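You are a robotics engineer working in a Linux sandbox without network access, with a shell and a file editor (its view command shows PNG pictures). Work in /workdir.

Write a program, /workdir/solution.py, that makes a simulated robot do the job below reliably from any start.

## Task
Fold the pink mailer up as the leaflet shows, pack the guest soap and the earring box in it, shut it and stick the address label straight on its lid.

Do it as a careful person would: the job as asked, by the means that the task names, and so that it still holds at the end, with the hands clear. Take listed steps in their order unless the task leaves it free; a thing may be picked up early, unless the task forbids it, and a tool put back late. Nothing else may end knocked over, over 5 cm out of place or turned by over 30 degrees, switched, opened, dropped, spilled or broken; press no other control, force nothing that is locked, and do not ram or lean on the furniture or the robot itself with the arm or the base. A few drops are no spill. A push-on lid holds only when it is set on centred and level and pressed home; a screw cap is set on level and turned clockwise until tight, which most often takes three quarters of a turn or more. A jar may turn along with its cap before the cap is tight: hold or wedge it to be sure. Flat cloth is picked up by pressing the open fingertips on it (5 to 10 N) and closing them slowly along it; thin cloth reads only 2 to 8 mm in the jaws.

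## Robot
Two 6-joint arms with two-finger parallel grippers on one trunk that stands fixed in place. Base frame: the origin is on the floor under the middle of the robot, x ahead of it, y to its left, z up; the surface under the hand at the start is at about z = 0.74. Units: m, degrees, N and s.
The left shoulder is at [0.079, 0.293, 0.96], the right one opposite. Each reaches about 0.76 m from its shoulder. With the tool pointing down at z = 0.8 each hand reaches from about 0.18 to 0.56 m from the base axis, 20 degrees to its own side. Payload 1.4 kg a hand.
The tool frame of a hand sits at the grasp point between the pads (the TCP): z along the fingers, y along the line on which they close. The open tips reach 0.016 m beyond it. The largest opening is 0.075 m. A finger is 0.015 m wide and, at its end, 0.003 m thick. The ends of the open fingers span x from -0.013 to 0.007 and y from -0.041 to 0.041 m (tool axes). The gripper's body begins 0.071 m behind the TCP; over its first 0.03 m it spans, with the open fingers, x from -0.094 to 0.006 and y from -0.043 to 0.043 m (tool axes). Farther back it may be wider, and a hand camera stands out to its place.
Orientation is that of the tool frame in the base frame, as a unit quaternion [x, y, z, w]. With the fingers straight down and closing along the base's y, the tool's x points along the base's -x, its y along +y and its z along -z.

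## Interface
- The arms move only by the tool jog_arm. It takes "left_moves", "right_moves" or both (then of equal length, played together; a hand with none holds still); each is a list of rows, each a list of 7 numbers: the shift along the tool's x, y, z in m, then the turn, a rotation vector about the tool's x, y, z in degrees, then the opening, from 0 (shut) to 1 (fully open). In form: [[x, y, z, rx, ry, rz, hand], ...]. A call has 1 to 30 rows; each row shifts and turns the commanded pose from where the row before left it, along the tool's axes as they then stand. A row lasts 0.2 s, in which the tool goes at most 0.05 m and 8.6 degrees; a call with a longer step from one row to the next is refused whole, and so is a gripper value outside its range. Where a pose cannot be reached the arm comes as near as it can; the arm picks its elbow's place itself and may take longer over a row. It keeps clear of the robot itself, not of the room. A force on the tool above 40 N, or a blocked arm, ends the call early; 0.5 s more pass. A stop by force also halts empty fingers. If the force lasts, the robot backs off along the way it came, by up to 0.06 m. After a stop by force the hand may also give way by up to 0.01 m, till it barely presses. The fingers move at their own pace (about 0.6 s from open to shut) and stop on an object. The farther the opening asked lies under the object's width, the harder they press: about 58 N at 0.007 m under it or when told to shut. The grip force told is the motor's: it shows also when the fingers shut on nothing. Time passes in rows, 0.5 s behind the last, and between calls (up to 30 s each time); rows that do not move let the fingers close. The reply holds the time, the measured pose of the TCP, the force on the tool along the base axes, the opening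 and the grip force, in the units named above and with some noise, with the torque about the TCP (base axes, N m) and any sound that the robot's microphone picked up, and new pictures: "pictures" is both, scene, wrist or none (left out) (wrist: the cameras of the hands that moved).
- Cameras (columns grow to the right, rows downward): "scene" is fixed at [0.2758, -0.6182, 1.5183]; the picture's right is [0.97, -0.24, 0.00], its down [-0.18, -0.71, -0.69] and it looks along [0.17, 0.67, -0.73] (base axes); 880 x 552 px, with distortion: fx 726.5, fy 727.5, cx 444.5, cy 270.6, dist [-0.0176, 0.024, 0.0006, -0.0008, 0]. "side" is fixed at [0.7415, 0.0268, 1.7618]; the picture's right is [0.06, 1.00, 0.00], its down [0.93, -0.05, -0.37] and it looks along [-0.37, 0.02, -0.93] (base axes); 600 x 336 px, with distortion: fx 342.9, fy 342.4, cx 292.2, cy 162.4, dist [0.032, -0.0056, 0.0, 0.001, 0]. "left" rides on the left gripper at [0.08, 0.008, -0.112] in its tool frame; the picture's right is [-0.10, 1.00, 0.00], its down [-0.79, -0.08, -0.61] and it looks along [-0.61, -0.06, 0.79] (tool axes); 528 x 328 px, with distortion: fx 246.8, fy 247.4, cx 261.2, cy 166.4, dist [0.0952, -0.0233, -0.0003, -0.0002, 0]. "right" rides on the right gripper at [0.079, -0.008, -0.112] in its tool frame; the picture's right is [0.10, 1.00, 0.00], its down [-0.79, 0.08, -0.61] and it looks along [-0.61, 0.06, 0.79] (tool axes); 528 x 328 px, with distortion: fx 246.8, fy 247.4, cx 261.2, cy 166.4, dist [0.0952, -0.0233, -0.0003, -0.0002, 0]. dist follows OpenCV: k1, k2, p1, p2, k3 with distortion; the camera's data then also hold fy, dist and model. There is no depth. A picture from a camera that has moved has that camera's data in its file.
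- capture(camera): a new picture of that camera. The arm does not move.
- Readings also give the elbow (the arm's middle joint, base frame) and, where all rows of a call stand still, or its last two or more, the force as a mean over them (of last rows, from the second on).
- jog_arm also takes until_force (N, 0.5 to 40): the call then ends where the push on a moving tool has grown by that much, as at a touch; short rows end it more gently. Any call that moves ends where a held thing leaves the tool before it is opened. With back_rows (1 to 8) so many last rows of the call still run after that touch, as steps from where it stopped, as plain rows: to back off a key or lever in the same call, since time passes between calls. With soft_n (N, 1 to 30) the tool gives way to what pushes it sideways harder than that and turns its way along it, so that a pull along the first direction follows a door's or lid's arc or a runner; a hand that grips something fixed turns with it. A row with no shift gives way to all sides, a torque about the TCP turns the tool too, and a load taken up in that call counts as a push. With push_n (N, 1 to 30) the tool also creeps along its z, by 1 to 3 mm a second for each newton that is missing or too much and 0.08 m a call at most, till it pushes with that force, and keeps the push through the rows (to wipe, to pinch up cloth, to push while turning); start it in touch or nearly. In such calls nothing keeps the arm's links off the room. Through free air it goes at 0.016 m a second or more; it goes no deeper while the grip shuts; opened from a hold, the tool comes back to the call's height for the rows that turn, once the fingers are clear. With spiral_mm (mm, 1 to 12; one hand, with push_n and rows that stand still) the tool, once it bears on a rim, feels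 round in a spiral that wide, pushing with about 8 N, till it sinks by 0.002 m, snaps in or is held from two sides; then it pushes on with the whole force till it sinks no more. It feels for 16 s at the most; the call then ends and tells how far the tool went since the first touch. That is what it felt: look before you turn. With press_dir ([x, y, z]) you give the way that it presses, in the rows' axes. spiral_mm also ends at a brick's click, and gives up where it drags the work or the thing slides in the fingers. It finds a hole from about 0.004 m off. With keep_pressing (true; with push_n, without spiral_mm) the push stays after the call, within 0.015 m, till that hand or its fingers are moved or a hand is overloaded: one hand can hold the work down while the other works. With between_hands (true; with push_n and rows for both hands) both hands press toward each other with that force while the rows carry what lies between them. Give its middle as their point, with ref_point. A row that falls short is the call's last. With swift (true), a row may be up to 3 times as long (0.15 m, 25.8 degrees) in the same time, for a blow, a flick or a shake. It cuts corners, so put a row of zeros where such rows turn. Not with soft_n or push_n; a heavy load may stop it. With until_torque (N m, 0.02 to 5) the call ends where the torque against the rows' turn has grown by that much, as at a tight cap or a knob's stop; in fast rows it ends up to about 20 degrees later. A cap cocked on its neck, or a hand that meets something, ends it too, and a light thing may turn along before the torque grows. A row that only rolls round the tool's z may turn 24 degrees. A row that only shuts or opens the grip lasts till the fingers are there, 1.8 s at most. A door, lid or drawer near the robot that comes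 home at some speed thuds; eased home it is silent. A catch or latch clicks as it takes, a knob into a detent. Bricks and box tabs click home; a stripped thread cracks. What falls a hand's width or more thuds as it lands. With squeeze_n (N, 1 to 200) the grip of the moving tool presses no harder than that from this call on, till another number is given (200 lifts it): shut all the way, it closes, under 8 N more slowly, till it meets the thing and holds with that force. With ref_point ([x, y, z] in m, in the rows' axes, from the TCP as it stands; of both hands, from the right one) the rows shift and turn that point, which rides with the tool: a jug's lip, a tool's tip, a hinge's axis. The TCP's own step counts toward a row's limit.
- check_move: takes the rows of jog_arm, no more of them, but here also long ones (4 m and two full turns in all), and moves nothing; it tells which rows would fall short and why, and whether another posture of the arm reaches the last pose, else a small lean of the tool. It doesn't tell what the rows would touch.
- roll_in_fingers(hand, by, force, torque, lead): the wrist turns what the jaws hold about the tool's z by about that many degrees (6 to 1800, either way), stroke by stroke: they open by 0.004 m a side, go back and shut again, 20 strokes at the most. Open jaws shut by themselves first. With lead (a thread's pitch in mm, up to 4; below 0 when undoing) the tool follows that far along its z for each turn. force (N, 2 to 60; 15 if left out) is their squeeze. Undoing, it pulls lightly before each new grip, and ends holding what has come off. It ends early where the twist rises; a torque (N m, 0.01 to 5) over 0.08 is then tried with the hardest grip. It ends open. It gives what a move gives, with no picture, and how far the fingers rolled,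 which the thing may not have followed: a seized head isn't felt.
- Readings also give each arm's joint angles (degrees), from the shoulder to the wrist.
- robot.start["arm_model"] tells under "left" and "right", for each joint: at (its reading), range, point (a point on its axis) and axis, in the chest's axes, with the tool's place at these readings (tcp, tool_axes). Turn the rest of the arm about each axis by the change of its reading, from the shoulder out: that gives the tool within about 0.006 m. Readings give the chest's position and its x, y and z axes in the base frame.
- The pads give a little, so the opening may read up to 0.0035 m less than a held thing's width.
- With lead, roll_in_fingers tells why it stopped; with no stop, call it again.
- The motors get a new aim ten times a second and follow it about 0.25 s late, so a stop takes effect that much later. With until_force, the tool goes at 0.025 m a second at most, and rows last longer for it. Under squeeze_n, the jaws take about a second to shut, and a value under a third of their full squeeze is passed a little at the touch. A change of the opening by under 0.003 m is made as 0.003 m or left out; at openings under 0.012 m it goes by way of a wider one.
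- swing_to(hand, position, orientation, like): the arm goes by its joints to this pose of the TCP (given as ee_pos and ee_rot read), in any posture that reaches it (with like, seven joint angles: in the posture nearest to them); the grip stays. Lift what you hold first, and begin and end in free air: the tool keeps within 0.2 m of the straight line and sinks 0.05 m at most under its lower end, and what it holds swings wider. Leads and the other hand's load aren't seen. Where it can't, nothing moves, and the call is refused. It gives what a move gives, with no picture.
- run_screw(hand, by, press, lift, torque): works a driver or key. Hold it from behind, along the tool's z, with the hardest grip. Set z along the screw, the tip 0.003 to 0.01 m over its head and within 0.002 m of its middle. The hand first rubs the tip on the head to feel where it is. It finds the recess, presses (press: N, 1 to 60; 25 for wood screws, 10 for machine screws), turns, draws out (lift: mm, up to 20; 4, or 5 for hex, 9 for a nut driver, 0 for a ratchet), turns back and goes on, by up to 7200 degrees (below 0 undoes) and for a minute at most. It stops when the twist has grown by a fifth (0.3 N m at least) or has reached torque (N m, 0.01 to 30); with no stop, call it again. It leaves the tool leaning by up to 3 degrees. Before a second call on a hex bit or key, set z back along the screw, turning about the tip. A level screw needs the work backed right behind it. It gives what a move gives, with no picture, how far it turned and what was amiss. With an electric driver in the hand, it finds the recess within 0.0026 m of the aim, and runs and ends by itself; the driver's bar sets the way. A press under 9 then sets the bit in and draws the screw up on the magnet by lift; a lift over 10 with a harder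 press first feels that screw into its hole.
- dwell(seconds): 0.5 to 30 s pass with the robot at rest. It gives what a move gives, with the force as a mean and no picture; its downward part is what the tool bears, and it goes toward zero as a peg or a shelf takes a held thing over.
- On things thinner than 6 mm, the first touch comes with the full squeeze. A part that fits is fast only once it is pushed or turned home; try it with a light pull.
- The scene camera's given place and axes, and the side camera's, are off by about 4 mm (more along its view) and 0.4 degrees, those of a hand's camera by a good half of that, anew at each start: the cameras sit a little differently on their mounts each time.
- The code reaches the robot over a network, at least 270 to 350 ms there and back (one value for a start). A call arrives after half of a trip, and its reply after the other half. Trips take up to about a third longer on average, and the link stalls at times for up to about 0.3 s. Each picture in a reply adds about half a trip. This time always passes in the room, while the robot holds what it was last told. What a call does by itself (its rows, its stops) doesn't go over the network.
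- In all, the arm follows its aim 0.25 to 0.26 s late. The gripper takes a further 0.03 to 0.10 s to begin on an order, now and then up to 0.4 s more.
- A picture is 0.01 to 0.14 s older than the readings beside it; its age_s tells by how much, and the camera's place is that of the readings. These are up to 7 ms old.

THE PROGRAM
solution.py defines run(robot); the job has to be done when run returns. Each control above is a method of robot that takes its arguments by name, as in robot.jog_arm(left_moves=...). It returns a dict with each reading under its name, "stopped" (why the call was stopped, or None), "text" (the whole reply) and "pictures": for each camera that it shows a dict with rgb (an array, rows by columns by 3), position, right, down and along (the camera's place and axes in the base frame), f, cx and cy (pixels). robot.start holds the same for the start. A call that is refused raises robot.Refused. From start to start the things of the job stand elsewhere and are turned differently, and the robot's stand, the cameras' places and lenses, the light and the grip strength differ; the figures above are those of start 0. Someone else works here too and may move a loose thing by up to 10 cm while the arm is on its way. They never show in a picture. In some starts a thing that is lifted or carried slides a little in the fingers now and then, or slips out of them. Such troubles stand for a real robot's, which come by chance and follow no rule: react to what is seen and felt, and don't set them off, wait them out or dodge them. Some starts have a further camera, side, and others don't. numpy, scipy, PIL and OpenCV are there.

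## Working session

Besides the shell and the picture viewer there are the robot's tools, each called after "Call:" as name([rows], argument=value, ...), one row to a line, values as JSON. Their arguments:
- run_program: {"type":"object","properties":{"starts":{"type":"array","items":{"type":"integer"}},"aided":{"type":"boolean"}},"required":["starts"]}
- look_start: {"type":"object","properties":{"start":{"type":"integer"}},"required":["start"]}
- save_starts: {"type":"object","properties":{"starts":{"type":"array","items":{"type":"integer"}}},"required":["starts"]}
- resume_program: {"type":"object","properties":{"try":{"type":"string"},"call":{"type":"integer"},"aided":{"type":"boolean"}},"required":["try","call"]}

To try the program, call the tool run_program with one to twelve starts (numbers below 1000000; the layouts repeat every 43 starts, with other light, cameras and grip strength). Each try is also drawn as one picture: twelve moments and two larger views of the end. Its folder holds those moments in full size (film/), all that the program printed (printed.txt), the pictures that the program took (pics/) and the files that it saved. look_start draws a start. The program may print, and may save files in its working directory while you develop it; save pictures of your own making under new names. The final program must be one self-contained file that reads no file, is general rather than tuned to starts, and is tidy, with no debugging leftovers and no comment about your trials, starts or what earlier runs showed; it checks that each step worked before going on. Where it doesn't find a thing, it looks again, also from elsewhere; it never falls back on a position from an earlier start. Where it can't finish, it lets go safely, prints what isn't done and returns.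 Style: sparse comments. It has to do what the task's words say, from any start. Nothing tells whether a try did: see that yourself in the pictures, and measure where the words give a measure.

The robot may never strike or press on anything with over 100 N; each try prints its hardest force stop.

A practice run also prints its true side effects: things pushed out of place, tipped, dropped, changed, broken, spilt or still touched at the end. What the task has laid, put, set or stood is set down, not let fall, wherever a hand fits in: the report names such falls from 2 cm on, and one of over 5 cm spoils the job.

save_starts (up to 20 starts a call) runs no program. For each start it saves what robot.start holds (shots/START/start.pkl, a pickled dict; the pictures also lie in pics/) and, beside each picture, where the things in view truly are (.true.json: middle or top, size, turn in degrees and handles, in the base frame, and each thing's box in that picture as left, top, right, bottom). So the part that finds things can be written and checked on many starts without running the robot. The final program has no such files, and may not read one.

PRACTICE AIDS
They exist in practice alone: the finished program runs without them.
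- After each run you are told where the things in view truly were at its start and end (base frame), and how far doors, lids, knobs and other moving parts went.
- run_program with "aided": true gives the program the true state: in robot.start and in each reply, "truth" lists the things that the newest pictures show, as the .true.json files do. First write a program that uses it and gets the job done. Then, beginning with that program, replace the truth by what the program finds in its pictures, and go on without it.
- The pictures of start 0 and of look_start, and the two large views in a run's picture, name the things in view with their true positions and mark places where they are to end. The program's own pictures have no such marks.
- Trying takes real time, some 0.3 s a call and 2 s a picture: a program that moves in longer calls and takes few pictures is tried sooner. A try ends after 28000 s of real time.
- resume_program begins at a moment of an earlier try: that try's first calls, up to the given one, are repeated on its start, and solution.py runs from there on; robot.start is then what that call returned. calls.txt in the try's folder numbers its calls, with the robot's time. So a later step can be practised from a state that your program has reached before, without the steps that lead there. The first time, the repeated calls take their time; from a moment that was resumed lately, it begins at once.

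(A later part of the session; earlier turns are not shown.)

```bash
cd /workdir && sed -n 430,850p dev/job.py
```

```text
        self.let_up(stroke, pin, crease, 135)

    def crease_side(self, hand):
        """Gets a finger under the end of a side flap while the base is rocked up, and bends the flap up."""
        s = SIDE[hand]
        self.rock(True)
        self.watch(self.pin(OTHER[hand], (-s * 30, 84), 14, 110, lean=18, tilt=-3, heading=10, above=30), self.aside(hand))
        base, flap = self.in_panel("base"), Crease((s * 93.3, -30), -s * X, 128)
        _, y, z = at(base, flap.origin)
        crease = Crease((s * 93.3, y), -s * X, 128)
        lean, tilt = (10, 20) if self.intrusion(at(self.M, (s * 285, 0, 0))) > -24 else (3, 29)
        R = self.stance(hand, crease, Y, lean, (-130, 8, tilt))
        stroke = self.scoop(hand, crease, R, -128, z + 128 * sin(self.angles[hand + " wall"]), tilt)
        for angle, radius in ((2, 112), (14, 110), (28, 110), (42, 110), (55, 110), (67, 110), (78, 110)):
            stroke.to(at(base, flap.arc(angle, radius)), force=1.5 * flap.along(angle + 90), step=22)
        self.run(stroke)
        self.angles[hand + " wall"] = 34
        self.run(stroke.to(at(base, flap.arc(56, 116)), step=25).to(at(base, flap.arc(46, 160)), step=22))

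    def fold_front_ear(self, hand):
        s = SIDE[hand]
        if self.angles[OTHER[hand] + " front ear"] > 45:
            pin = self.pin(OTHER[hand], (-s * 48, 20), 17, lean=27, above=22)
        else:
            # The fingers' taper keeps the wall from leaning in, where its ear would catch on the side flap.
            pin = self.pin(OTHER[hand], (-s * 55, 12), 0, lean=32, tilt=0, above=30, down=False)
            pin.to((-s * 55, 12, 10), step=10).to((-s * 55, -34, 10)).to((-s * 55, -34, CARD)).to(force=-17 * Z, rows=2)
        self.rock(False)
        self.watch(pin, self.aside(hand))
        lean = max(0.0, 58 * cos(self.angles["front"]))
        key = lambda x, y, z, tilt, gap: ((s * x, y, z), rot(X * tilt) @ upright(-s * X, 28), gap)
        way = [key(120, -97 - lean, 17, 12, 0), key(128, -78, 16, 14, 0), key(134, -56, 16, 18, 0), key(130, -36, 17, 18, 0),
               key(118, -22, 22, 14, 42 + lean), key(97, -16, 26, 6, 42 + lean / 2), key(75, -22, 28, 0, 35),
               key(62, -34, 28, 0, 22)]
        stroke = Stroke(self, hand, way[0][1], Y).arrive(way[0][0])
        for k in way[1:]:
            stroke.to(*k)
        self.run(stroke.to(*key(58, -48, 28, 0, 4)).wait(1))
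        self.angles[hand + " front ear"] = 92
        for p, R, gap in way[:3:-1]:
            stroke.to(p, R, gap + 3, step=18)
        self.run(stroke.by(Z * 65, step=30))

    def take_back_ear(self, hand, angle, spot, lean):
        """Pinches a back ear at a spot (along the wall, off the wall) while the back wall stands at that angle."""
        p = at(panel_poses({"back": angle})["back"], (SIDE[hand] * 88.5, 51.5 + spot[0], spot[1]))
        while lean < 20 and not self.reaches(hand, *(placed(M, p + 40 * Z, upright(Y, lean)) for M in (self.M, self.work))):
            lean += 2
        stroke = Stroke(self, hand, upright(Y, lean), gap=36).arrive(p, 115)
        self.run(stroke.to(gap=0).wait(1), squeeze_n=200)
        return stroke, lean

    def astray(self, goal, shift, turn):
        d = inv(self.M) @ goal
        return np.linalg.norm(d[:2, 3]) > shift or abs(yaw_of(d)) > turn

    def haul(self, goal, *strokes):
        """Slides the mailer to the goal by what the strokes' fingers hold."""
        for _ in range(2):
            if self.astray(goal, 10, 3):
                T = inv(self.M) @ goal
                for stroke in strokes:
                    stroke.to(at(T, stroke.p), T[:3, :3] @ stroke.R, force=-2 * Z, step=14).wait(1)
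                self.M = goal
                self.watch(*strokes)
                for stroke in strokes:
                    stroke.rebase(True)

    def square(self):
        hand = "right" if self.angles["right back ear"] > 70 else "left"
        stroke, _ = self.take_back_ear(hand, self.angles["back"], (34, 31), 0)
        self.haul(self.work, stroke)
        self.run(stroke.to(gap=36).wait(1).by(vec(0, -10, 55), step=25))

    def turn_back(self, stroke, by, steps=10, force=3):
        T = about(vec(0, 51.5, CARD / 2), X * by / steps)
        for _ in range(steps):
            stroke.to(at(T, stroke.p), T[:3, :3] @ stroke.R, force=-force * Z)

    def trim_back(self, stroke):
        """Leaves the lid leaning back a little, so that its wings stay clear of the side flaps."""
        for _ in range(4):
            lack = 85.5 - self.angles["back"] - np.clip(self.angles["lid"], -2, 5)
            if abs(lack) < 1.3:
                return
            self.turn_back(stroke, np.clip(1.2 * lack, -8, 15), 2, 14)
            self.angles["back"] += np.clip(lack, -6, 12)
            self.watch(stroke.wait(1))

    def raise_back(self, hand):
        """Turns the back wall up by its ears, hand over hand; this hand ends holding it down."""
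        angle = self.angles["back"] * (self.angles["back"] > 28)
        first, lean = self.take_back_ear(OTHER[hand], angle, (34, 31), 0)
        if not angle:
            self.haul(self.work, first)
        turn = max(0, 56 - lean - angle)
        self.turn_back(first, turn)
        self.angles.update(base=0, back=angle + turn)
        self.watch(first, unsure=["back"])
        second, _ = self.take_back_ear(hand, self.angles["back"], (38, 27), 4)
        self.haul(self.place_for(*ROLLING), first.rebase(True), second)
        self.run(first.to(gap=36).wait(1).by(vec(0, -12, 50), step=25))
        self.turn_back(second, 91 - self.angles["back"])
        self.angles["back"] = 86
        self.watch(second.to(force=-14 * Z, rows=2), self.aside(OTHER[hand]), unsure=["back", "lid"])
        if self.angles["back"] < 84:
            self.turn_back(second, min(20, 93 - self.angles["back"]))
            self.angles["back"] = 86
        self.watch(second.to(force=-16 * Z, rows=2).wait(1))
        return second

    def trim_front(self, hand):
        """Nudges the front wall upright, so that its ears leave room for the side walls' tops."""
        s = SIDE[hand]
        for force in (1.5, 3, 5):
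            stroke = Stroke(self, hand, rot(X * 24) @ upright(-s * X, 25)).arrive((s * 40, -78, 46), 80)
            self.run(stroke.to((s * 40, -53, 46), force=force * Y, step=7).wait(2))
            self.watch(stroke.to((s * 40, -80, 52), step=10).by(vec(s * 40, 0, 50), step=25))
            if self.angles["front"] > 86:
                return

    def roll_side(self, hand):
        """Scoops a side flap up and turns its inner wall over the ears, down into the box."""
        s = SIDE[hand]
        crease, R = Crease((s * 93.3, 18), -s * X, 61), upright(Y, 48)
        low, self.clicks = np.clip(self.angles[hand + " wall"] - 9, 4, 40), 0
        stroke = Stroke(self, hand, crease.tilted(R, 42), crease.inward).arrive(crease.arc(low, 146), 125)
        self.run(stroke.to(crease.arc(low, 112)))
        for angle, radius, gap in ((25, 110, 0), (40, 110, 0), (54, 108, 10), (68, 103, 30), (82, 98, 50), (94, 95, 62)):
            if angle > low:
                stroke.to(crease.arc(angle, radius), gap=gap, step=16)
        self.run(stroke.to(crease.point(24, 92), gap=70).to(crease.point(40, 78), crease.tilted(R, 40), 70))
        for u, z, tilt, gap in ((50, 57, 24, 63), (49, 36, 10, 56), (40, 25, 2, 46), (29, 22, 0, 35)):
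            stroke.to(crease.point(u, z), crease.tilted(R, tilt), gap)
        self.run(stroke, squeeze_n=200)
        self.angles.update(zip(side_creases(hand), (89, 84, 94)))
        self.watch(stroke.to(crease.point(21, 21) - 4 * Y, upright(Y, 44), 25, rows=2).wait(1), unsure=[hand + " wall"])
        if self.angles[hand + " wall"] < 72 and not self.clicks:
            raise Trouble("a side wall did not come up")
        stroke.p, stroke.finger = stroke.p + s * X * stroke.gap / 2, 0
        return stroke

    def side_bend(self, hand):
        return sum(self.angles[name] for name in side_creases(hand))

    def astride_side(self, hand):
        """Sets the fingers astride a side, rolling it first unless it already hangs in the box."""
        if self.angles[hand + " wall"] < 60 or self.side_bend(hand) < 215:
            return self.roll_side(hand)
        s, self.clicks = SIDE[hand], 0
        stroke = Stroke(self, hand, upright(Y, 44), gap=62).arrive((s * 90, 0, 85), 125)
        self.run(stroke.to((s * 90, 14, 45)).to((s * 88, 14, 21), gap=25).wait(1))
        return stroke

    def shut_on_side(self, stroke, squeeze, force=4):
        stroke.gap = 0
        stroke.to(stroke.p * (0, 1, 1) + SIDE[stroke.hand] * 90 * X).wait(2)
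        self.run(stroke.to(force=-force * Z, rows=2).wait(2), squeeze_n=squeeze)
        return self.clicks

    def stroke_side(self, stroke, squeeze, roll):
        """Strokes down with a light pinch, which draws the inner wall along till its tab clicks home."""
        s = SIDE[stroke.hand]
        self.run(stroke.to(rows=2).wait(2), squeeze_n=squeeze)
        R = rot(-s * roll * Y) @ stroke.R
        for force in (1.1 * squeeze, 1.1 * squeeze + 5):
            stroke.by(-5 * Z, R=R, force=-force * Z, moment=-s * Y * 0.04 * squeeze * (roll > 0), rows=4)
            self.run(stroke.wait(1))
        stroke.rebase(True).R = rot(s * roll * Y) @ stroke.R
        self.run(stroke.to(force=-10 * Z, rows=2).wait(2), squeeze_n=200)
        return self.clicks

    def lock_side(self, stroke, roll=0):
        """Pinches the two walls of a side together and strokes down, till the tab clicks into its slot."""
        pinch, squeeze = ((14, 4), 14) if roll else ((200, 10), 10)
        if self.shut_on_side(stroke, *pinch) or stroke.hand in self.locked or self.stroke_side(stroke, squeeze, roll):
            self.locked.add(stroke.hand)

    def relock_side(self, stroke, roll=0):
        if stroke.hand not in self.locked:
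            self.clicks = 0
            stroke.to(rows=1).to(gap=21).wait(2).to((SIDE[stroke.hand] * 87, 14, 32 if roll else 21), upright(Y, 44), step=8)
            self.run(stroke.wait(1))
            self.lock_side(stroke, roll)

    def let_go(self, stroke, gap=30):
        stroke.to(rows=1).to(gap=gap).wait(1)
        self.run(stroke.by(vec(0, -16, 75), step=25))

    def first_side(self):
        hold = self.raise_back("right")
        self.trim_front("left")
        self.trim_back(hold.rebase(True))
        stroke = self.roll_side("left")
        self.lock_side(stroke)
        if not self.locked:
            self.turn_back(hold, -3, 2, 16)
            self.run(hold.wait(1))
            self.relock_side(stroke)
        self.let_go(hold)
        return stroke

    def build_walls(self):
        hand = max(HANDS, key=self.side_bend)
        if self.side_bend(hand) < 215 or self.angles["back"] < 78:
            first = self.first_side()
        else:
            first = self.astride_side(hand)
            self.lock_side(first)
        self.locate()
        second = self.astride_side(OTHER[first.hand])
        self.lock_side(second)
        for roll, stroke in itertools.product((0, 7, 0), (second, first)):
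            self.relock_side(stroke, roll)
        self.locate()
        if len(self.locked) == 2:
            self.haul(self.place_for(*CLOSING), first.rebase(True), second.rebase(True))
        for stroke in (first, second):
            self.let_go(stroke, 24 if stroke.hand in self.locked else 50)

    def in_panel(self, name):
        return panel_poses(self.angles)[name]

    def lid_axes(self, hand, lean):
        """Tool axes that close across the standing lid, with the fingers leaning in from the hand's side."""
        s = SIDE[hand]
        return self.in_panel("lid")[:3, :3] @ facing(vec(-s * sin(lean), -cos(lean), 0), vec(-s, 1, 0))

    def hold_lid(self, hand):
        """Pinches the standing lid from the side. Returns the stroke and its way out."""
        s, F, wing = SIDE[hand], self.in_panel("lid"), self.angles[hand + " wing"]
        if wing > 40:
            return self.fold_wing(hand, None)
        bulge = 45 * sin(max(wing, 0))
        way = [(at(F, (s * x, y, 1.5 + share * bulge / 2)), self.lid_axes(hand, lean), 44 + share * bulge)
               for x, y, lean, share in ((152, 200, 48, 1), (108, 168, 52, 1), (64, 154, 68, 0))]
        stroke = Stroke(self, hand, way[0][1], gap=way[0][2]).arrive(way[0][0], 140)
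        stroke.to(*way[1], step=20).to(*way[2], step=20)
        self.watch(stroke.to(gap=0).wait(1), squeeze_n=200)
        return stroke, [(None, None, 40), *way[1::-1]]

    def flap_keys(self, hand, hinge, out, lean, radius):
        """For a flap of the standing lid: its direction at an angle, and the key of a fingertip that sweeps it."""
        F = self.in_panel("lid")
        along = lambda angle: F[:3, :3] @ (out * cos(angle) + Z * sin(angle))

        def key(angle, more=0, gap=0):
            R = rot(X * np.interp(angle, (-12, 70), (18, 0))) @ self.lid_axes(hand, np.interp(angle, (75, 140), (50, lean)))
            return at(F, (*hinge, CARD / 2)) + (radius + more) * along(angle), R, gap

        return along, key

    def leave(self, stroke, way):
        for key in way:
            stroke.to(*key, step=18)
        self.run(stroke)
        self.angles[stroke.hand + " wing"] = min(self.angles[stroke.hand + " wing"], 93)

    def fold_tuck(self):
        holder, way_out = self.hold_lid("left")
        along, key = self.flap_keys("right", (30, 212.1), Y, 55, 36)
        push = 4.5 if self.angles["tuck"] < 12 else 3
        p, R, _ = key(-24, 56)
        stroke = Stroke(self, "right", R).arrive(p, 110).wait(1).to(*key(-38, 10), step=18)
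        for angle, more, share in ((-14, 0, 0.3), (6, -1, 0.6), (28, 0, 0.9), (48, 3, 1)):
            stroke.to(*key(angle, more), force=share * push * along(90))
        self.brace(holder, stroke.wait(1), 0.7)
        self.angles["tuck"] = 40
        self.watch(stroke, holder, unsure=["tuck"])
        if self.angles["tuck"] < 22:
            self.chase(stroke, holder, 11)
        for angle in (68, 90, 112):
            stroke.to(*key(angle, 1), force=push * along(angle + 90))
        self.brace(holder, stroke.wait(1), 0.7)
        self.run(stroke, holder)
        self.angles["tuck"] = 62
        self.run(stroke.to(*key(100)).to(*key(70, 6), step=18).to(*key(28, 46), step=18), holder.to(rows=2))
        self.leave(holder, way_out)

    def fold_wing(self, hand, holder):
        """Sweeps a wing over and pinches it flat to the lid. Returns the stroke and its way out."""
        s, others = SIDE[hand], [holder] if holder else []
        for push in (1.2, 3):
            along, key = self.flap_keys(hand, (s * 82.1, 156), s * X, 70, 32)
            p, R, _ = key(-24, 44)
            stroke = Stroke(self, hand, R, along(90)).arrive(p, 110).to(*key(-36, 8), step=18)
            for angle, more, gap, share in ((-12, 0, 0, 0.3), (8, -1, 18, 0.6), (30, 0, 34, 0.9), (51, 1, 50, 1)):
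                stroke.to(*key(angle, more, gap), force=share * push * along(90))
            for angle, gap, share in ((72, 56, 0.8), (92, 58, 0.5), (110, 56, 0.2), (125, 48, 0)):
                stroke.to(*key(angle, 1, gap), force=push * (share * along(90) - (1 - share) * along(0)))
            for other in others:
                self.brace(other, stroke, 0.8)
            self.run(stroke, *others)
            stroke.to(*key(150, 0, 24)).gap = 0
            self.run(stroke.to(*key(175), rows=2).wait(2), *(other.to(rows=2) for other in others), squeeze_n=200)
            way_out = [key(*k) for k in ((140, 0, 32), (105, 4, 46), (70, 10, 52), (28, 50, 52))]
            if self.width(hand) > 4.2:
                self.angles[hand + " wing"] = 175
                self.loose.discard(hand + " wing")
                return stroke, way_out
            self.leave(stroke, way_out)
        raise Trouble("a wing did not fold")

    def fold_wings(self):
        hands = [hand for hand in HANDS[::-1] if self.angles[hand + " wing"] < 78]
        holder, way_out = self.hold_lid(OTHER[hands[0]])
        for hand in hands:
            folder = self.fold_wing(hand, holder)
            self.leave(holder, way_out)
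            holder, way_out = folder
            self.locate()
        self.leave(holder, way_out)

    def pin_wall(self, hand):
        """Shut fingers, leaning away from the lid's way, that press on the top of a side wall."""
        s = SIDE[hand]
        stroke = Stroke(self, hand, facing(leaning((-s * X, 32), (Y, 15)), Y)).arrive((s * 99, -30, 86), 120)
        self.watch(stroke.to((s * 87, -30, 76)).wait(1), self.aside(OTHER[hand]), squeeze_n=200)
        for _ in range(2):
            miss = np.clip(vec(s * 87, 0, 0) - stroke.reached(), -5, 5) * X
            self.run(stroke.to(vec(s * 87, -30, LID - 5) + miss, step=6).wait(1))
            self.run(stroke.rebase().to(force=-16 * Z - s * 0.5 * X, rows=2).wait(1))
            if stroke.reached()[2] > LID - 11:
                return stroke
            self.watch(stroke.to(rows=1).to((s * 87, -30, 76), step=8).wait(1))
        raise Trouble("the fingers slid off a side wall")

    def open_lid(self, hand):
        """Pushes a lid that has sunk with its tuck flap outside back up, by that flap's edge."""
        s, pin = SIDE[hand], self.pin_wall(OTHER[hand])
        lid = Crease((s * -20, 51.5), Y, 100)
        _, y, z = at(self.in_panel("tuck"), (0, 267, 0)) - lid.point(0, LID)
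        radius, start = np.hypot(y, z), np.degrees(np.arctan2(z, -y))
        edge = lambda angle, radius: lid.arc(max(angle, 8), radius) + (LID - 12) * Z
        stroke = Stroke(self, hand, upright(-s * X, 25)).arrive(edge(start, radius) - 20 * Y, 190)
        stroke.to(edge(start, radius)).to(edge(start + 3, min(radius - 8, 116)), force=2 * Y, step=6)
        for angle in np.linspace(start + 8, min(114 - self.lid_angle(), 88), 6):
            stroke.to(edge(angle, 116), force=2 * Y)
        self.run(stroke.wait(4))
        self.angles.update(lid=12, tuck=68)
        self.run(stroke.by(vec(0, -35, 10)).by(vec(0, -35, 20), step=20), pin.to(force=pin.force * Z, rows=2))
        self.run(pin.to(rows=2).by(vec(-s * 20, 0, 20)))

    def shut_lid(self, hand):
        """Pinches lid and tuck flap together and steers the flap in behind the front wall."""
        s, R = SIDE[hand], upright(-SIDE[hand] * X, 38)
        pin = self.pin_wall(OTHER[hand])
        lid0, tuck0 = self.lid_angle(), np.clip(self.angles["tuck"], 45, 90)

        def key(lid, tuck, gap, radius=38, share=1):
            """The front finger on the flap, with the force that both creases need."""
            tilt, F = rot(X * max(0, lid - 32, -1.3 * lid)), panel_poses({"back": 90, "lid": lid, "tuck": tuck})["tuck"]
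            push = 4 * max(0, tuck - tuck0) / radius
            drag = (4 * min(lid - lid0, 12 + 0.45 * lid) - push * (radius + 100 * cos(tuck))) / (100 * sin(tuck))
            force = share * F[:3, :3] @ (push * Z + max(drag, -0.5 * push) * Y)
            return at(F, (-s * 30, 212.1 + radius, 0)) + tilt[:, 1] * gap / 2, tilt @ R, gap, force

        p, axes, *_ = key(lid0, tuck0, 56, 33)
        stroke = Stroke(self, hand, axes, gap=56).arrive(p + 30 * Z, 205).wait(1).to(p)
        stroke.to(*key(lid0, max(80, tuck0), 56, 34), step=8).to(*key(lid0, 100, 56, 36), step=8)
        self.angles.update(lid=self.angles["lid"] + 6, tuck=108)
        self.watch(stroke.to(*key(lid0 + 3, 118, 56), step=8).wait(1), unsure=["lid", "tuck"])
        if self.angles["tuck"] < 78:
            self.run(stroke.by(50 * Z))
            raise Trouble("the finger missed the tuck flap")
        for angle in np.linspace(lid0 + 6, 30, 5):
            stroke.to(*key(angle, 118, 56))
        self.brace(pin, stroke.wait(1), 0.5)
        self.run(stroke, pin)
        stroke.gap = 0
        for angle, rows in ((30, 5), (36, 1), (42, 1), (48, 1), (53, 1), (58, 1), (62, 1), (67, 2)):
            p, axes, _, force = key(angle, 114, 42, share=0.5)
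            stroke.to(p, axes, 0, force, step=9, rows=rows)
        self.brace(pin, stroke.wait(1), 0.5)
        self.run(stroke, pin, squeeze_n=9)
        self.angles.update(lid=72, tuck=102)
        stroke.rebase(True).gap = self.width(hand)
        self.run(stroke.to(gap=stroke.gap + 14, rows=2).wait(1).by(-45 * stroke.R[:, 2], step=15), pin.to(force=pin.force * Z, rows=2))
        self.run(pin.to(rows=2).by(vec(-s * 20, 0, 20)))

    def press_lid(self):
        """Presses a lid whose flaps are in home along its front edge, with both hands, till its crease has set."""
        lid = min(90, self.lid_angle())
        pins = [self.pin(hand, on_lid(lid, 52 * s), 0, 130, lean=33, tilt=0, above=22, down=False) for hand, s in SIDE.items()]
        self.run(*pins, squeeze_n=200)
        for pin in pins:
            for angle in np.linspace(lid, 90, 4):
                pin.to(on_lid(angle, 52 * SIDE[pin.hand]), force=-3 * Z, step=8)
        self.run(*(pin.wait(1) for pin in pins))
        self.run(*(pin.rebase().to(force=-14 * Z, rows=4).wait(2) for pin in pins))
        self.reply = self.robot.dwell(seconds=20)
        self.angles.update(lid=89, tuck=92)
        self.run(*(pin.to(rows=2).by(15 * Z, step=5).by(40 * Z, step=20) for pin in pins))

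    def lid_angle(self):
        return self.angles["lid"] + self.angles["back"] - 90

    def tucked(self):
        return self.lid_angle() > 62 and (self.lid_angle() > 70 or self.angles["tuck"] > 88)

    def close_lid(self):
        if self.tucked():
            self.press_lid()
        elif self.lid_angle() > 22:
            self.open_lid("left")
        else:
            self.keep_box()
            self.shut_lid("left")

    def grips(self, name, leans, skews=(0,)):
        """Frames on a thing (the jaws close along X) and leans with which the left hand reaches it."""
        width, length, _ = SIZES[name]
        others = [P[:3, 3] for other, P in self.things.items() if other != name]
        for skew, lean in itertools.product(skews, leans):
            frames = [self.things[name] @ pose(R=rot(Z * (turn + skew))) for turn in range(0, 360, 90 if width == length else 180)]
            crowding = lambda F: sum(max(0, 50 - np.linalg.norm(at(F, (x, 4, 0)) - p)) for p in others for x in (-42, 42))
            for F in sorted(frames, key=lambda F: abs(wrap(yaw_of(F) + 120)) + 8 * crowding(F)):
                if self.reaches("left", *(placed(F, (0, 4, z), upright(Y, lean)) for z in (6, 60)), room=10):
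                    yield F, lean

    def take(self, name, leans, skews=(0,)):
```

```bash
cd /workdir && sed -n 850,1302p dev/job.py
```

```text
    def take(self, name, leans, skews=(0,)):
        """Picks a thing up a little. Returns the stroke and the hand's lean."""
        score, near = 0, False
        for _ in range(4):
            F, lean = next(self.grips(name, leans, skews), (None, None))
            if F is None:
                raise Unreachable(f"the {name} is out of reach")
            stroke = Stroke(self, "left", upright(Y, lean), gap=OPEN, frame=F).arrive((0, 4, 42), 42 if score > 0.5 else 100)
            self.run(stroke.wait(1), pictures="wrist", squeeze_n=200)
            before = self.things[name]
            score, P = find_block([self.look("left")], name, SIZES[name], 0, before[:2, 3], 110)
            if near and score <= 0.5:
                break
            self.things[name] = turned_like(P if score > 0.5 else self.seek(name, [], before), before, name)
            near = np.linalg.norm((inv(before) @ self.things[name])[:2, 3]) < 9
            if near and score > 0.5:
                break
        else:
            raise Trouble(f"the {name} does not stay put")
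        stroke.frame = self.things[name] @ inv(before) @ F
        self.run(stroke.to((0, 4, 30)).to((0, 4, 6)).wait(1))
        stroke.gap = 0
        self.run(stroke.wait(6), squeeze_n=13)
        self.check_hold(name, self.run(stroke.by(Z * 30).wait(1)))
        return stroke, lean

    def holds(self, name):
        return self.gap["left"] < 10 and abs(self.width("left") - SIZES[name][0] - 2) < 8

    def check_hold(self, name, kept):
        if not kept or not self.holds(name):
            raise Trouble(f"the {name} is not in the fingers")

    def put(self, name, stroke, height):
        self.check_hold(name, self.run(stroke.to((0, 4, height + 16), step=14).to((0, 4, height + 6), force=-2 * Z, step=5).wait(1)))
        self.things[name] = stroke.M
        self.run(stroke.rebase().to(rows=1).to(gap=self.width("left") + 10, rows=1).wait(3))

    def in_the_way(self, P, way):
        shapes = [np.array(panel[3], np.float32) for panel in PANELS.values()]
        points = [tuple(at(inv(M), P[:3, 3])[:2]) for M in way]
        return max(cv2.pointPolygonTest(shape, p, True) for shape in shapes for p in points) > -62

    def park(self, name, way):
        """Sets a thing down where the blank will not touch it and where it can be taken for packing."""
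        others = [P[:3, 3] for other, P in self.things.items() if other != name]
        spots = [flat_pose(x, y, 0) for y in (330, 365, 400, 435, 470) for x in (390, 440, 490, 540)]
        spot = min(spots, key=lambda P: 100 * self.in_the_way(P, way) + sum(max(0, 105 - np.linalg.norm(P[:3, 3] - p)) for p in others))
        stroke, lean = self.take(name, (10, 20, 0, 30, -12, 40, -24, 50), (0, 15, -15, 30, -30))
        for F in (spot @ pose(R=rot(Z * yaw)) for yaw in (-110, -90, -135, -70, -160, -45)):
            if self.reaches("left", *(placed(F, (0, 4, z), upright(Y, a)) for z in (6, 60) for a in (lean, PACK_LEAN)), room=10):
                break
        else:
            F = stroke.M
        stroke = Stroke(self, "left", stroke.R, frame=F).arrive((0, 4, 36), 36)
        self.put(name, stroke, 0)
        self.run(stroke.by(Z * 45, step=23), squeeze_n=200)

    def pack(self, name):
        if self.inside(name):
            return self.shift_back(name)
        self.run(self.away("right"))
        if not any(self.grips(name, [PACK_LEAN])):
            self.park(name, [self.M])
        taken, _ = self.take(name, [PACK_LEAN])
        try:
            self.lay_in(name, taken.R)
        except (Blocked, Unreachable):
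            if self.holds(name):
                self.put(name, taken.arrive((0, 4, 36), 85), 0)
            raise

    def lay_in(self, name, R):
        place = pose(PACKING[name])
        stroke = Stroke(self, "left", R, frame=self.M @ place).arrive((-195 - place[0, 3], 0, 38), 36)
        self.check_hold(name, self.run(stroke.by(Z * 44, step=22), pictures="wrist"))
        self.locate()
        stroke.frame = self.M @ place
        self.check_hold(name, self.run(stroke.to((0, -10, 82), step=35).to((0, 4, 76)).wait(1)))
        stroke.frame = stroke.frame @ pose(np.clip(stroke.p - stroke.reached(), -4, 4) * (1, 1, 0))
        self.put(name, stroke, CARD)
        self.run(stroke.to((0, -6, 80), step=20).by(vec(0, -45, 25), step=26), squeeze_n=200)

    def inside(self, name):
        """Where a thing lies in the mailer, or None."""
        score, P = find_block([self.look(hand) for hand in HANDS], name, (*SIZES[name][:2], 0), CARD + 18, self.M[:2, 3], 90)
        place = (inv(self.M) @ P)[:2, 3]
        if score > 0.35 and (abs(place) < (70, 36)).all():
            self.things[name] = turned_like(P, self.M, name)
            return tuple(place)

    def packed(self, name):
        """Whether a thing is in the mailer and leaves room for the tuck flap behind the front wall."""
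        place = self.inside(name)
        return bool(place) and place[1] - SIZES[name][1] / 2 > -43

    def shift_back(self, name):
        P = self.things[name]
        stroke = Stroke(self, "left", upright(Y, PACK_LEAN), gap=SIZES[name][0] + 14, frame=P).arrive((0, -6, 85), 110)
        self.run(stroke.to((0, 4, 60)).to((0, 4, CARD + 7)).wait(1), self.away("right"))
        stroke.gap = 0
        self.run(stroke.wait(4), squeeze_n=13)
        stroke.by(8 * Z).frame = self.M @ pose(((inv(self.M) @ P)[0, 3], PACKING[name][1], 0))
        self.put(name, stroke, CARD)
        self.run(stroke.to((0, -6, 80), step=20).by(vec(0, -45, 25), step=26), squeeze_n=200)

    def intrusion(self, P):
        """How deep points lie in the feeder or the leaflet."""
        F, L = at(inv(self.feeder), P), at(inv(self.leaflet), P)
        feeder = np.minimum(60 - abs(F[..., 0]), 68 - abs(F[..., 1] - 41))
        return np.maximum(feeder, np.minimum(200 - abs(L[..., 0]), L[..., 1]))

    def place_for(self, zone, least, turn):
        """The place within both arms' reach, near the middle, at which the zone stays clear."""
        places = [flat_pose(x, y, turn - 90) for x in range(int(max(least, min(self.edge + 85, 420))), 441, 5) for y in range(-40, 131, 10) if x + 0.8 * y < 505]
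        remote = lambda x, y: np.hypot(x - 402, y - 10) / 7 + 0.6 * max(0, 388 - x)
        return min(places, key=lambda M: remote(*M[:2, 3]) + max(0, self.intrusion(at(M, zone)).max() + 12))

    def way_to(self, goal, cell=20, notch=7.5):
        """Poses of the flat blank from here to the goal, on which it brushes against as little as possible."""
        steps = np.arange(-8, 10), np.arange(-17, 15), np.arange(0, 360, notch)
        x, y, yaw = goal[0, 3] + cell * steps[0], goal[1, 3] + cell * steps[1], yaw_of(goal) + steps[2]
        turned = np.array([OUTLINE[::5, 0] @ rot(Z * a).T for a in yaw])
        toll = np.full((len(x), len(y), len(yaw)), 1e6)
        for i, j in itertools.product(range(1, len(x) - 1), range(1, len(y) - 1)):
            P = turned + (x[i], y[j], TABLE)
            depth = np.maximum(self.intrusion(P), 80 - P[..., 0]).max(1)
            remote = max(0, np.hypot(x[i] - 60, abs(y[j]) + 212) - 575) + max(0, min(goal[0, 3], self.M[0, 3]) - 20 - x[i])
            remote += 2 * max(0, min(self.edge + 115, goal[0, 3]) - x[i])
            toll[i, j] = np.maximum(depth + 20, 0) ** 2 / 300 + remote / 15
        length = np.linalg.norm(np.indices((3, 3, 3)) - 1, axis=0)
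        cost = np.full(toll.shape, 1e9)
        cost[8, 17, 0] = 0
        for _ in range(60):
            cost = np.minimum(cost, grey_erosion(cost, structure=-length, mode="wrap") + toll)
        node = (np.clip(abs(x - self.M[0, 3]).argmin(), 1, len(x) - 2), np.clip(abs(y - self.M[1, 3]).argmin(), 1, len(y) - 2),
                int(np.round((yaw_of(self.M) - yaw_of(goal)) / notch)))
        track = [node]
        while cost[node[0], node[1], node[2] % len(yaw)] > 0:
            near = cost[node[0] - 1:node[0] + 2, node[1] - 1:node[1] + 2].take(node[2] + np.arange(-1, 2), 2, mode="wrap") + length
            near[1, 1, 1] = np.inf
            node = tuple(np.add(node, np.unravel_index(near.argmin(), near.shape)) - 1)
            track.append(node)
        track = np.array([(x[i], y[j], yaw_of(goal) + k * notch) for i, j, k in track])
        track[0] = *self.M[:2, 3], track[0, 2] + wrap(yaw_of(self.M) - track[0, 2])
        for _ in range(3):
            track[1:-1] = (track[:-2] + track[1:-1] + track[2:]) / 3
        return [flat_pose(*node) for node in track]

    def slide(self, way, pads, presses, lean):
        """Two fingertips press on the mailer at the pads and take it through the places in way."""
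        start, strokes = self.M, []
        for hand, p, press in zip(HANDS, pads, presses):
            R = start[:3, :3].T @ self.slide_axes(hand, [at(M, p) for M in (start, *way)], lean)
            strokes.append(Stroke(self, hand, R, frame=start).arrive(p - 14 * unit(press), 90 + p[2] / 2))
            strokes[-1].to(p + 1.5 * unit(press), force=0.7 * press, step=6).wait(1)
        self.run(*strokes)
        for first in range(0, len(way), 5):
            part = way[first:first + 5]
            for stroke, p, press in zip(strokes, pads, presses):
                if press[2]:
                    stroke.touched(CARD)
                for T in inv(start) @ np.array(part):
                    lead = (1.5 - 0.3 * press[2]) * unit((at(T, p) - stroke.p) * (1, 1, 0) + 1e-6)
                    stroke.to(at(T, p), force=lead + T[:3, :3] @ press, step=15)
            self.M = part[-1]
            self.watch(*(stroke.wait(1) for stroke in strokes))
            if self.astray(part[-1], 30, 12):
                break
        for stroke, press in zip(strokes, presses):
            stroke.stay()
            stroke.to(force=press * Z, rows=2).to(rows=2).by(-14 * unit(T[:3, :3] @ press), step=14)
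        self.run(*strokes)

    def slide_axes(self, hand, tips, lean):
        """Tool axes that reach all the tips and keep the hand's camera and body off the feeder and the leaflet."""
        far, inward = max(tips, key=lambda t: np.linalg.norm((t - self.arms[hand].points[0])[:2])), SIDE[hand] * Y

        def crowding(R):
            cameras, bodies = (np.array(tips) + R @ (part - TIP) for part in (vec(88, 0, -124), vec(-75, 0, -90)))
            leaflet = at(inv(self.leaflet), bodies)[:, 1].max() - 12
            return max(-42, leaflet, np.minimum(self.intrusion(cameras), TABLE + FEEDER - cameras[:, 2]).max())

        poses = [placed(np.eye(4), far + Z * 30, facing(leaning((inward, lean)), inward + share * X)) for share in (0, 1, 3)]
        first = self.eased(hand, poses[0])[:3, :3]
        return first if crowding(first) == -42 else min((self.eased(hand, T)[:3, :3] for T in poses), key=crowding)

    def leg(self, way, pads):
        """How many places of the way the hands can follow with their fingertips on these pads."""
        for count, M in enumerate([self.M, *way]):
            left, right = tips = at(M, pads)
            spans = [np.linalg.norm((tip - self.arms[hand].points[0])[:2]) for hand, tip in zip(HANDS, tips)]
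            if left[1] - right[1] < 165 or tips[:, 0].min() < max(self.edge + 22, 270) or max(spans) > 590 \
                    or min(spans) < 295 or abs(yaw_of(inv(self.M) @ M)) > 65:
                return count - 1
        return len(way)

    def bring_blank(self):
        way = self.way_to(self.work)
        for name in self.things:
            if self.in_the_way(self.things[name], way[1:] + [self.work]):
                self.park(name, way)
                self.clear()
        way = way[1:] or [self.work]
        pairs = [np.array(pair) for pair in itertools.permutations(PADS, 2) if np.linalg.norm(pair[0] - pair[1]) > 270]
        pads = max(pairs, key=lambda pads: self.leg(way, pads) + np.ptp(at(self.M, pads)[:, 1]) / 800 + np.linalg.norm(pads[0] - pads[1]) / 800)
        if self.leg(way, pads) < 1:
            raise Unreachable("the blank is out of reach")
        self.slide(way[:self.leg(way, pads)], pads, [-10 * Z] * 2, 12)

    def bring_box(self, goal):
        turn, shift = np.clip(wrap(yaw_of(goal) - yaw_of(self.M)), -60, 60), goal[:3, 3] - self.M[:3, 3]
        count = int(max(abs(turn) / 5, np.linalg.norm(shift) / 12, 2))
        self.slide([pose(self.M[:3, 3] + s * shift, rot(Z * s * turn) @ self.M[:3, :3])
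                    for s in np.arange(1, count + 1) / count], [vec(s * 98, 0, 48) for s in (-1, 1)], [4 * X, -4 * X], 20)

    def survey(self):
        """Looks over the table for its edge, the leaflet, the things and the label."""
        views = []
        for x, lean in ((295, 0), (380, 27)):
            paths = {h: self.cross(h, self.eased(h, placed(flat_pose(x, -s * 280, -90), (0, 0, 240), upright(Y, lean))), TABLE + 140)
                     for h, s in SIDE.items()}
            self.play(paths, dict.fromkeys(HANDS, 0), rest=1, pictures="both")
            views += [self.look(h) for h in HANDS]
        grid = table_grid((760, 0), 330, 6, 0)
        seen = sum(evidence(view, "paper", grid) * (evidence(view, "card", grid) < 0) for view in views)
        _, M = match(np.clip(seen, -1, 1) * (grid[..., 0] > 540), grid, [rectangle(200, 40)], range(-105, -74, 3), 30)
        self.leaflet = M @ pose(-40 * Y)
        views += [self.look("scene"), View(self.robot.start["pictures"]["scene"], self.tints.get("scene", CARD_TINT))]
        self.edge = table_edge(views) + 12
        self.things = {name: self.seek(name, views) for name in PACKING}
        self.feeder = self.seek("label", views)

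    def seek(self, name, views, guess=None):
        """Finds a thing or the label on its side of the table, and looks again from elsewhere till it is sure."""
        hand, base, yaws = ("right", FEEDER, range(-130, -49, 8)) if name == "label" else ("left", 0, range(0, 180, 10))
        s, best = -SIDE[hand], (0.45, None)
        find = lambda views: find_block(views, name, SIZES[name], base, (450, s * 290), 250, yaws)
        if views:
            score, guess = find(views)
            if score > 0.72:
                return guess
        above = np.clip(guess[0, 3] - 25, 280, 560), np.clip(s * guess[1, 3], 150, 450)
        for x, y in (above, (400, 330), (300, 350), (520, 250), (430, 430), (380, 170)):
            y = max(y, (s * self.M[1, 3] + 225) * (self.angles["back"] > 60))
            T = self.eased(hand, placed(flat_pose(x, s * y, -90), (0, 0, 200), upright(Y, 8)))
            self.play({hand: self.rise(hand, TABLE + 130)}, {hand: self.gap[hand]})
            self.play({hand: self.swing(hand, T)}, {hand: 0}, rest=2, pictures="wrist")
            best = max(best, find([self.look(hand)]), key=lambda found: found[0])
            if best[0] > 0.58:
                break
        if best[1] is None:
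            raise Trouble(f"the {name} is not to be found")
        return best[1]

    def until(self, done, step, *args, creases=(), tries=3):
        """Repeats a step, which may bend these creases, till it is seen to have worked."""
        why = "it did not take"
        for _ in range(tries):
            if done():
                return
            try:
                step(*args)
            except Trouble as trouble:
                why = self.note(trouble)
            self.clear(*creases)
        if not done():
            raise Trouble(f"{step.__name__.replace('_', ' ')} failed: {why}")

    def crease(self, name, angle, step, *args, also=(), tries=4):
        self.until(lambda: self.angles[name] > angle, step, *args, creases=[name, *also], tries=tries)

    def keep_near(self, goal, shift, turn, step, *args):
        """Brings the mailer back if it has strayed; the work goes on even where that does not quite succeed."""
        for _ in range(3):
            if self.astray(goal, shift, turn):
                try:
                    step(*args)
                except Trouble as trouble:
                    self.note(trouble)
                self.clear()

    def prepare(self):
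        for tries_left in (2, 1, 0):
            self.find_blank()
            if self.calibrate():
                break
            if not tries_left:
                raise Trouble("the blank is not to be seen")
            self.run(*(self.away(hand) for hand in HANDS))
        self.survey()
        self.clear()

    def arrange(self):
        self.work = self.place_for(*CREASING)
        ready = lambda: not self.astray(self.work, 28, 10) and not any(self.in_the_way(P, [self.work]) for P in self.things.values())
        self.until(ready, self.bring_blank, tries=10)

    def make_creases(self):
        for hand in HANDS[::-1]:
            self.crease(hand + " back ear", 70, self.fold_back_ear, hand)
            self.keep_near(self.work, 35, 12, self.square)
        self.until(lambda: self.angles["base"] + self.angles["back"] > 9, self.crease_back, "right", creases=["base", "back"])
        self.crease("front", 80, self.fold_front, "left", also=["left front ear", "right front ear"])
        self.keep_near(self.work, 25, 7, self.square)
        for hand in HANDS:
            self.crease(hand + " front ear", 68, self.fold_front_ear, hand)
        self.keep_near(self.work, 25, 7, self.square)
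        for hand in HANDS:
            self.crease(hand + " wall", 15, self.crease_side, hand)

    def make_walls(self):
        try:
            self.until(lambda: len(self.locked) == 2, self.build_walls, creases=side_creases(*HANDS) + ["lid"])
        except Trouble:
            if any(self.angles[hand + " wall"] < 82 or self.side_bend(hand) < 245 for hand in HANDS):
                raise
            self.doubts.append("a side wall's tab was not heard to click home")
        self.loose = {"lid"}
        self.angles.update({name: 90 for name in NAMES if name in ("front", "back") or "ear" in name}, base=0)
        self.angles.update(zip(side_creases(*HANDS), (90, 81, 99) * 2))
        self.work = self.place_for(*CLOSING)

    def fetch_box(self):
        """Takes the open mailer back to its place by the front wall."""
        hand = "left" if self.M[1, 3] > -20 else "right"
        s = SIDE[hand]
        stroke = Stroke(self, hand, upright(-s * X, 40), gap=36).arrive((s * 35, -52, 82), 120)
        self.watch(stroke.wait(1), self.aside(OTHER[hand]))
        self.run(stroke.to((s * 35, -51, 45)).to(gap=0).wait(1), squeeze_n=200)
        self.haul(self.work, stroke.rebase(True))
        self.run(stroke.to(rows=1).to(gap=28).wait(1).by(vec(s * 15, 0, 45), step=20))

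    def keep_box(self):
        self.keep_near(self.work, 24, 7, self.fetch_box)

    def fill(self):
        self.keep_box()
        for name in PACKING:
            self.until(lambda: self.packed(name), self.pack, name, tries=4)
            del self.things[name]

    def shut(self):
        self.keep_box()
        self.crease("tuck", 52, self.fold_tuck, also=["lid", "left wing", "right wing"])
        self.keep_box()
        self.until(lambda: min(self.angles[name] for name in LID_FLAPS[1:]) > 78, self.fold_wings, creases=["lid", *LID_FLAPS])
        self.loose = {"lid", "tuck"}
        self.until(lambda: self.tucked() and self.lid_angle() > 86.5, self.close_lid, creases=["lid", "tuck"], tries=9)

    def label_plan(self):
        """Tool axes that reach the label's free edge, and a place for the mailer where they reach its lid."""
        grips = itertools.product((15, 22, 30, 38, 46, 54), range(-60, 61, 15), (1, -1))
        places = list(itertools.product((410, 450, 490), (0, -45, 45), range(-75, 76, 15), (23, 31)))
        places.sort(key=lambda p: p[0] + abs(p[1]) + 2 * abs(p[2] + 5) + 20 * p[3])
        places[:0] = [(*self.M[:2, 3], yaw_of(self.M) + 90, slope) for slope in (23, 31)]
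        for pitch, turn, side in sorted(grips, key=lambda g: g[0] + 0.4 * abs(g[1])):
            grip = lambda pitch: rot(-X * pitch) @ rot(Z * turn) @ facing(Y, side * X)
            if not self.reaches("right", *(placed(self.feeder, p, grip(pitch)) for p in label_way(grip(pitch), FEEDER)), room=8):
                continue
            for x, y, yaw, slope in places:
                M = flat_pose(x, y, yaw - 90)
                poses = [placed(M @ LABEL_PLACE, p, grip(slope)) for p in label_way(grip(slope), LID)]
                if self.intrusion(at(M, BOX_RIM)).max() < -25 and self.reaches("right", *poses, room=20) \
                        and self.label_pin(M @ LABEL_PLACE, poses)[0] > 36:
                    return grip(pitch), grip(slope), M
        raise Unreachable("the label is out of reach")

    def label_pin(self, F, others):
        """The room, place and axes with which the left hand best holds the label down beside the right one."""
        best = (-np.inf, None, None)
        for x, heading, lean in itertools.product((-28, 0, 28), (-65, -35), (30, 40)):
            p, R = vec(x, 22, LID), F[:3, :3].T @ facing(leaning((-Y, lean), (X, -5)), rot(Z * heading) @ X)
            poses = [placed(F, p + z * Z, R) for z in (0, 45)]
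            if self.reaches("left", *poses):
                room = min(self.apart(P, T) for P in poses for T in others[:2])
                best = max(best, (room, p, R), key=lambda b: b[0])
                if best[0] > 44:
                    break
        return best

    def away(self, hand):
        T = inv(self.M) @ self.eased(hand, placed(flat_pose(350, -SIDE[hand] * 340, -90), Z * 170, upright(unit((-SIDE[hand], 0.6, 0)), 15)))
        return Stroke(self, hand, T[:3, :3], gap=OPEN).arrive(at(T, TIP), 130)

    def take_label(self, R):
        """Pinches a corner of the label and lifts it off the feeder."""
        high = self.feeder[:3, :3].T @ self.eased("right", placed(self.feeder, (0, -10, 140), upright(Y, 10)))[:3, :3]
        self.run(Stroke(self, "right", high, frame=self.feeder).arrive((0, -10, 140), 130).wait(1), self.away("left"), pictures="wrist")
        score, P = find_block([self.look("right")], "label", SIZES["label"], FEEDER, self.feeder[:2, 3], 100, yaw_of(self.feeder) + np.arange(-30, 31, 6))
        moved = score < 0.6 or np.linalg.norm((inv(self.feeder) @ P)[:2, 3]) > 30
        self.feeder = P if score > 0.6 else self.seek("label", [], self.feeder)
        if moved:
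            raise Trouble("the label is not where it was")
        p, before, _, above = label_way(R, FEEDER)
        stroke = Stroke(self, "right", R, gap=24, frame=self.feeder).arrive(before, 140)
        self.run(stroke.wait(1))
        self.run(stroke.to(p, step=8))
        self.run(stroke.to(p + 0.6 * (p - stroke.reached())).wait(1))
        stroke.gap = 0
        self.run(stroke.wait(4), squeeze_n=200)
        self.run(stroke.by(28 * Z).wait(1))
        self.run(stroke.to(above + 10 * Z))

    def lay_label(self, R):
        p, back, clear, above = label_way(R, LID)
        stroke = Stroke(self, "right", R, frame=self.M @ LABEL_PLACE).arrive(above + 10 * Z, 150)
        self.run(stroke)
        self.watch(self.aside("left"), stroke.wait(1))
        stroke.frame = F = self.M @ LABEL_PLACE
        self.run(stroke.to(p + 22 * Z).wait(1))
        self.run(stroke.to(p + 7 * Z, step=5).wait(1))
        _, spot, axes = self.label_pin(F, [placed(F, q, R) for q in (p, back, clear)])
        pin = Stroke(self, "left", axes, frame=F).arrive(spot + 40 * Z, 120)
        self.run(pin)
        self.run(pin.to(spot + 8 * Z).to(spot, force=-7 * Z, rows=3).wait(1))
        self.run(stroke.to(gap=9).by(3 * Z).wait(1))
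        self.run(stroke.to(back + 10 * Z, step=6))
        self.run(pin.to(rows=1).by(Z * 25, step=13))
        self.run(self.away("left"))
        self.run(stroke.to(clear, step=20))

    def smooth_label(self):
        self.run(self.away("right"))
        dabs = [at(LABEL_PLACE, (x, y, LID)) for x, y in ((-30, 22), (0, 22), (30, 22), (30, 0), (30, -22), (0, -22), (-30, -22), (-30, 0), (0, 0))]
        far = max(at(self.M, dabs), key=lambda p: np.linalg.norm(p - self.arms["left"].points[0]))
        R = self.M[:3, :3].T @ self.eased("left", placed(np.eye(4), far + (8, 0, 40), upright(unit((1, -1, 0)), 10)))[:3, :3]
        pin = Stroke(self, "left", R).arrive(dabs[0] + 12 * Z, 110)
        for p in dabs:
            p = p + Z * (51.5 - p[1]) * max(0, cos(self.lid_angle()))
            pin.to(p + 13 * Z, step=30).to(p, force=-7 * Z, rows=2).wait(1).to(p + 13 * Z, rows=2)
        self.run(pin.by(40 * Z, step=20))

    def label_fit(self):
        """The label's place and turn on the lid, measured from where it belongs, or None."""
        score, P = find_block([self.look(hand) for hand in HANDS], "label", SIZES["label"], LID + 0.5, self.M[:2, 3], 70)
        if score > 0.5:
            return tuple(offset(inv(self.M @ LABEL_PLACE) @ turned_like(P, self.M, "label"))[[0, 1, 5]])

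    def apply_label(self):
        take, lay, M = self.label_plan()
        self.keep_near(M, 20, 7, self.bring_box, M)
        self.take_label(take)
        self.lay_label(lay)
        self.laid = True
        self.clear("lid")
        self.smooth_label()

    def label(self):
        self.until(lambda: self.laid and self.label_fit(), self.apply_label, creases=["lid"])
        x, y, turn = self.label_fit()
        if np.hypot(x, y) > 12 or abs(turn) > 5:
            raise Trouble(f"the label is {np.hypot(x, y):.0f} mm off and turned by {turn:.0f} degrees")
```

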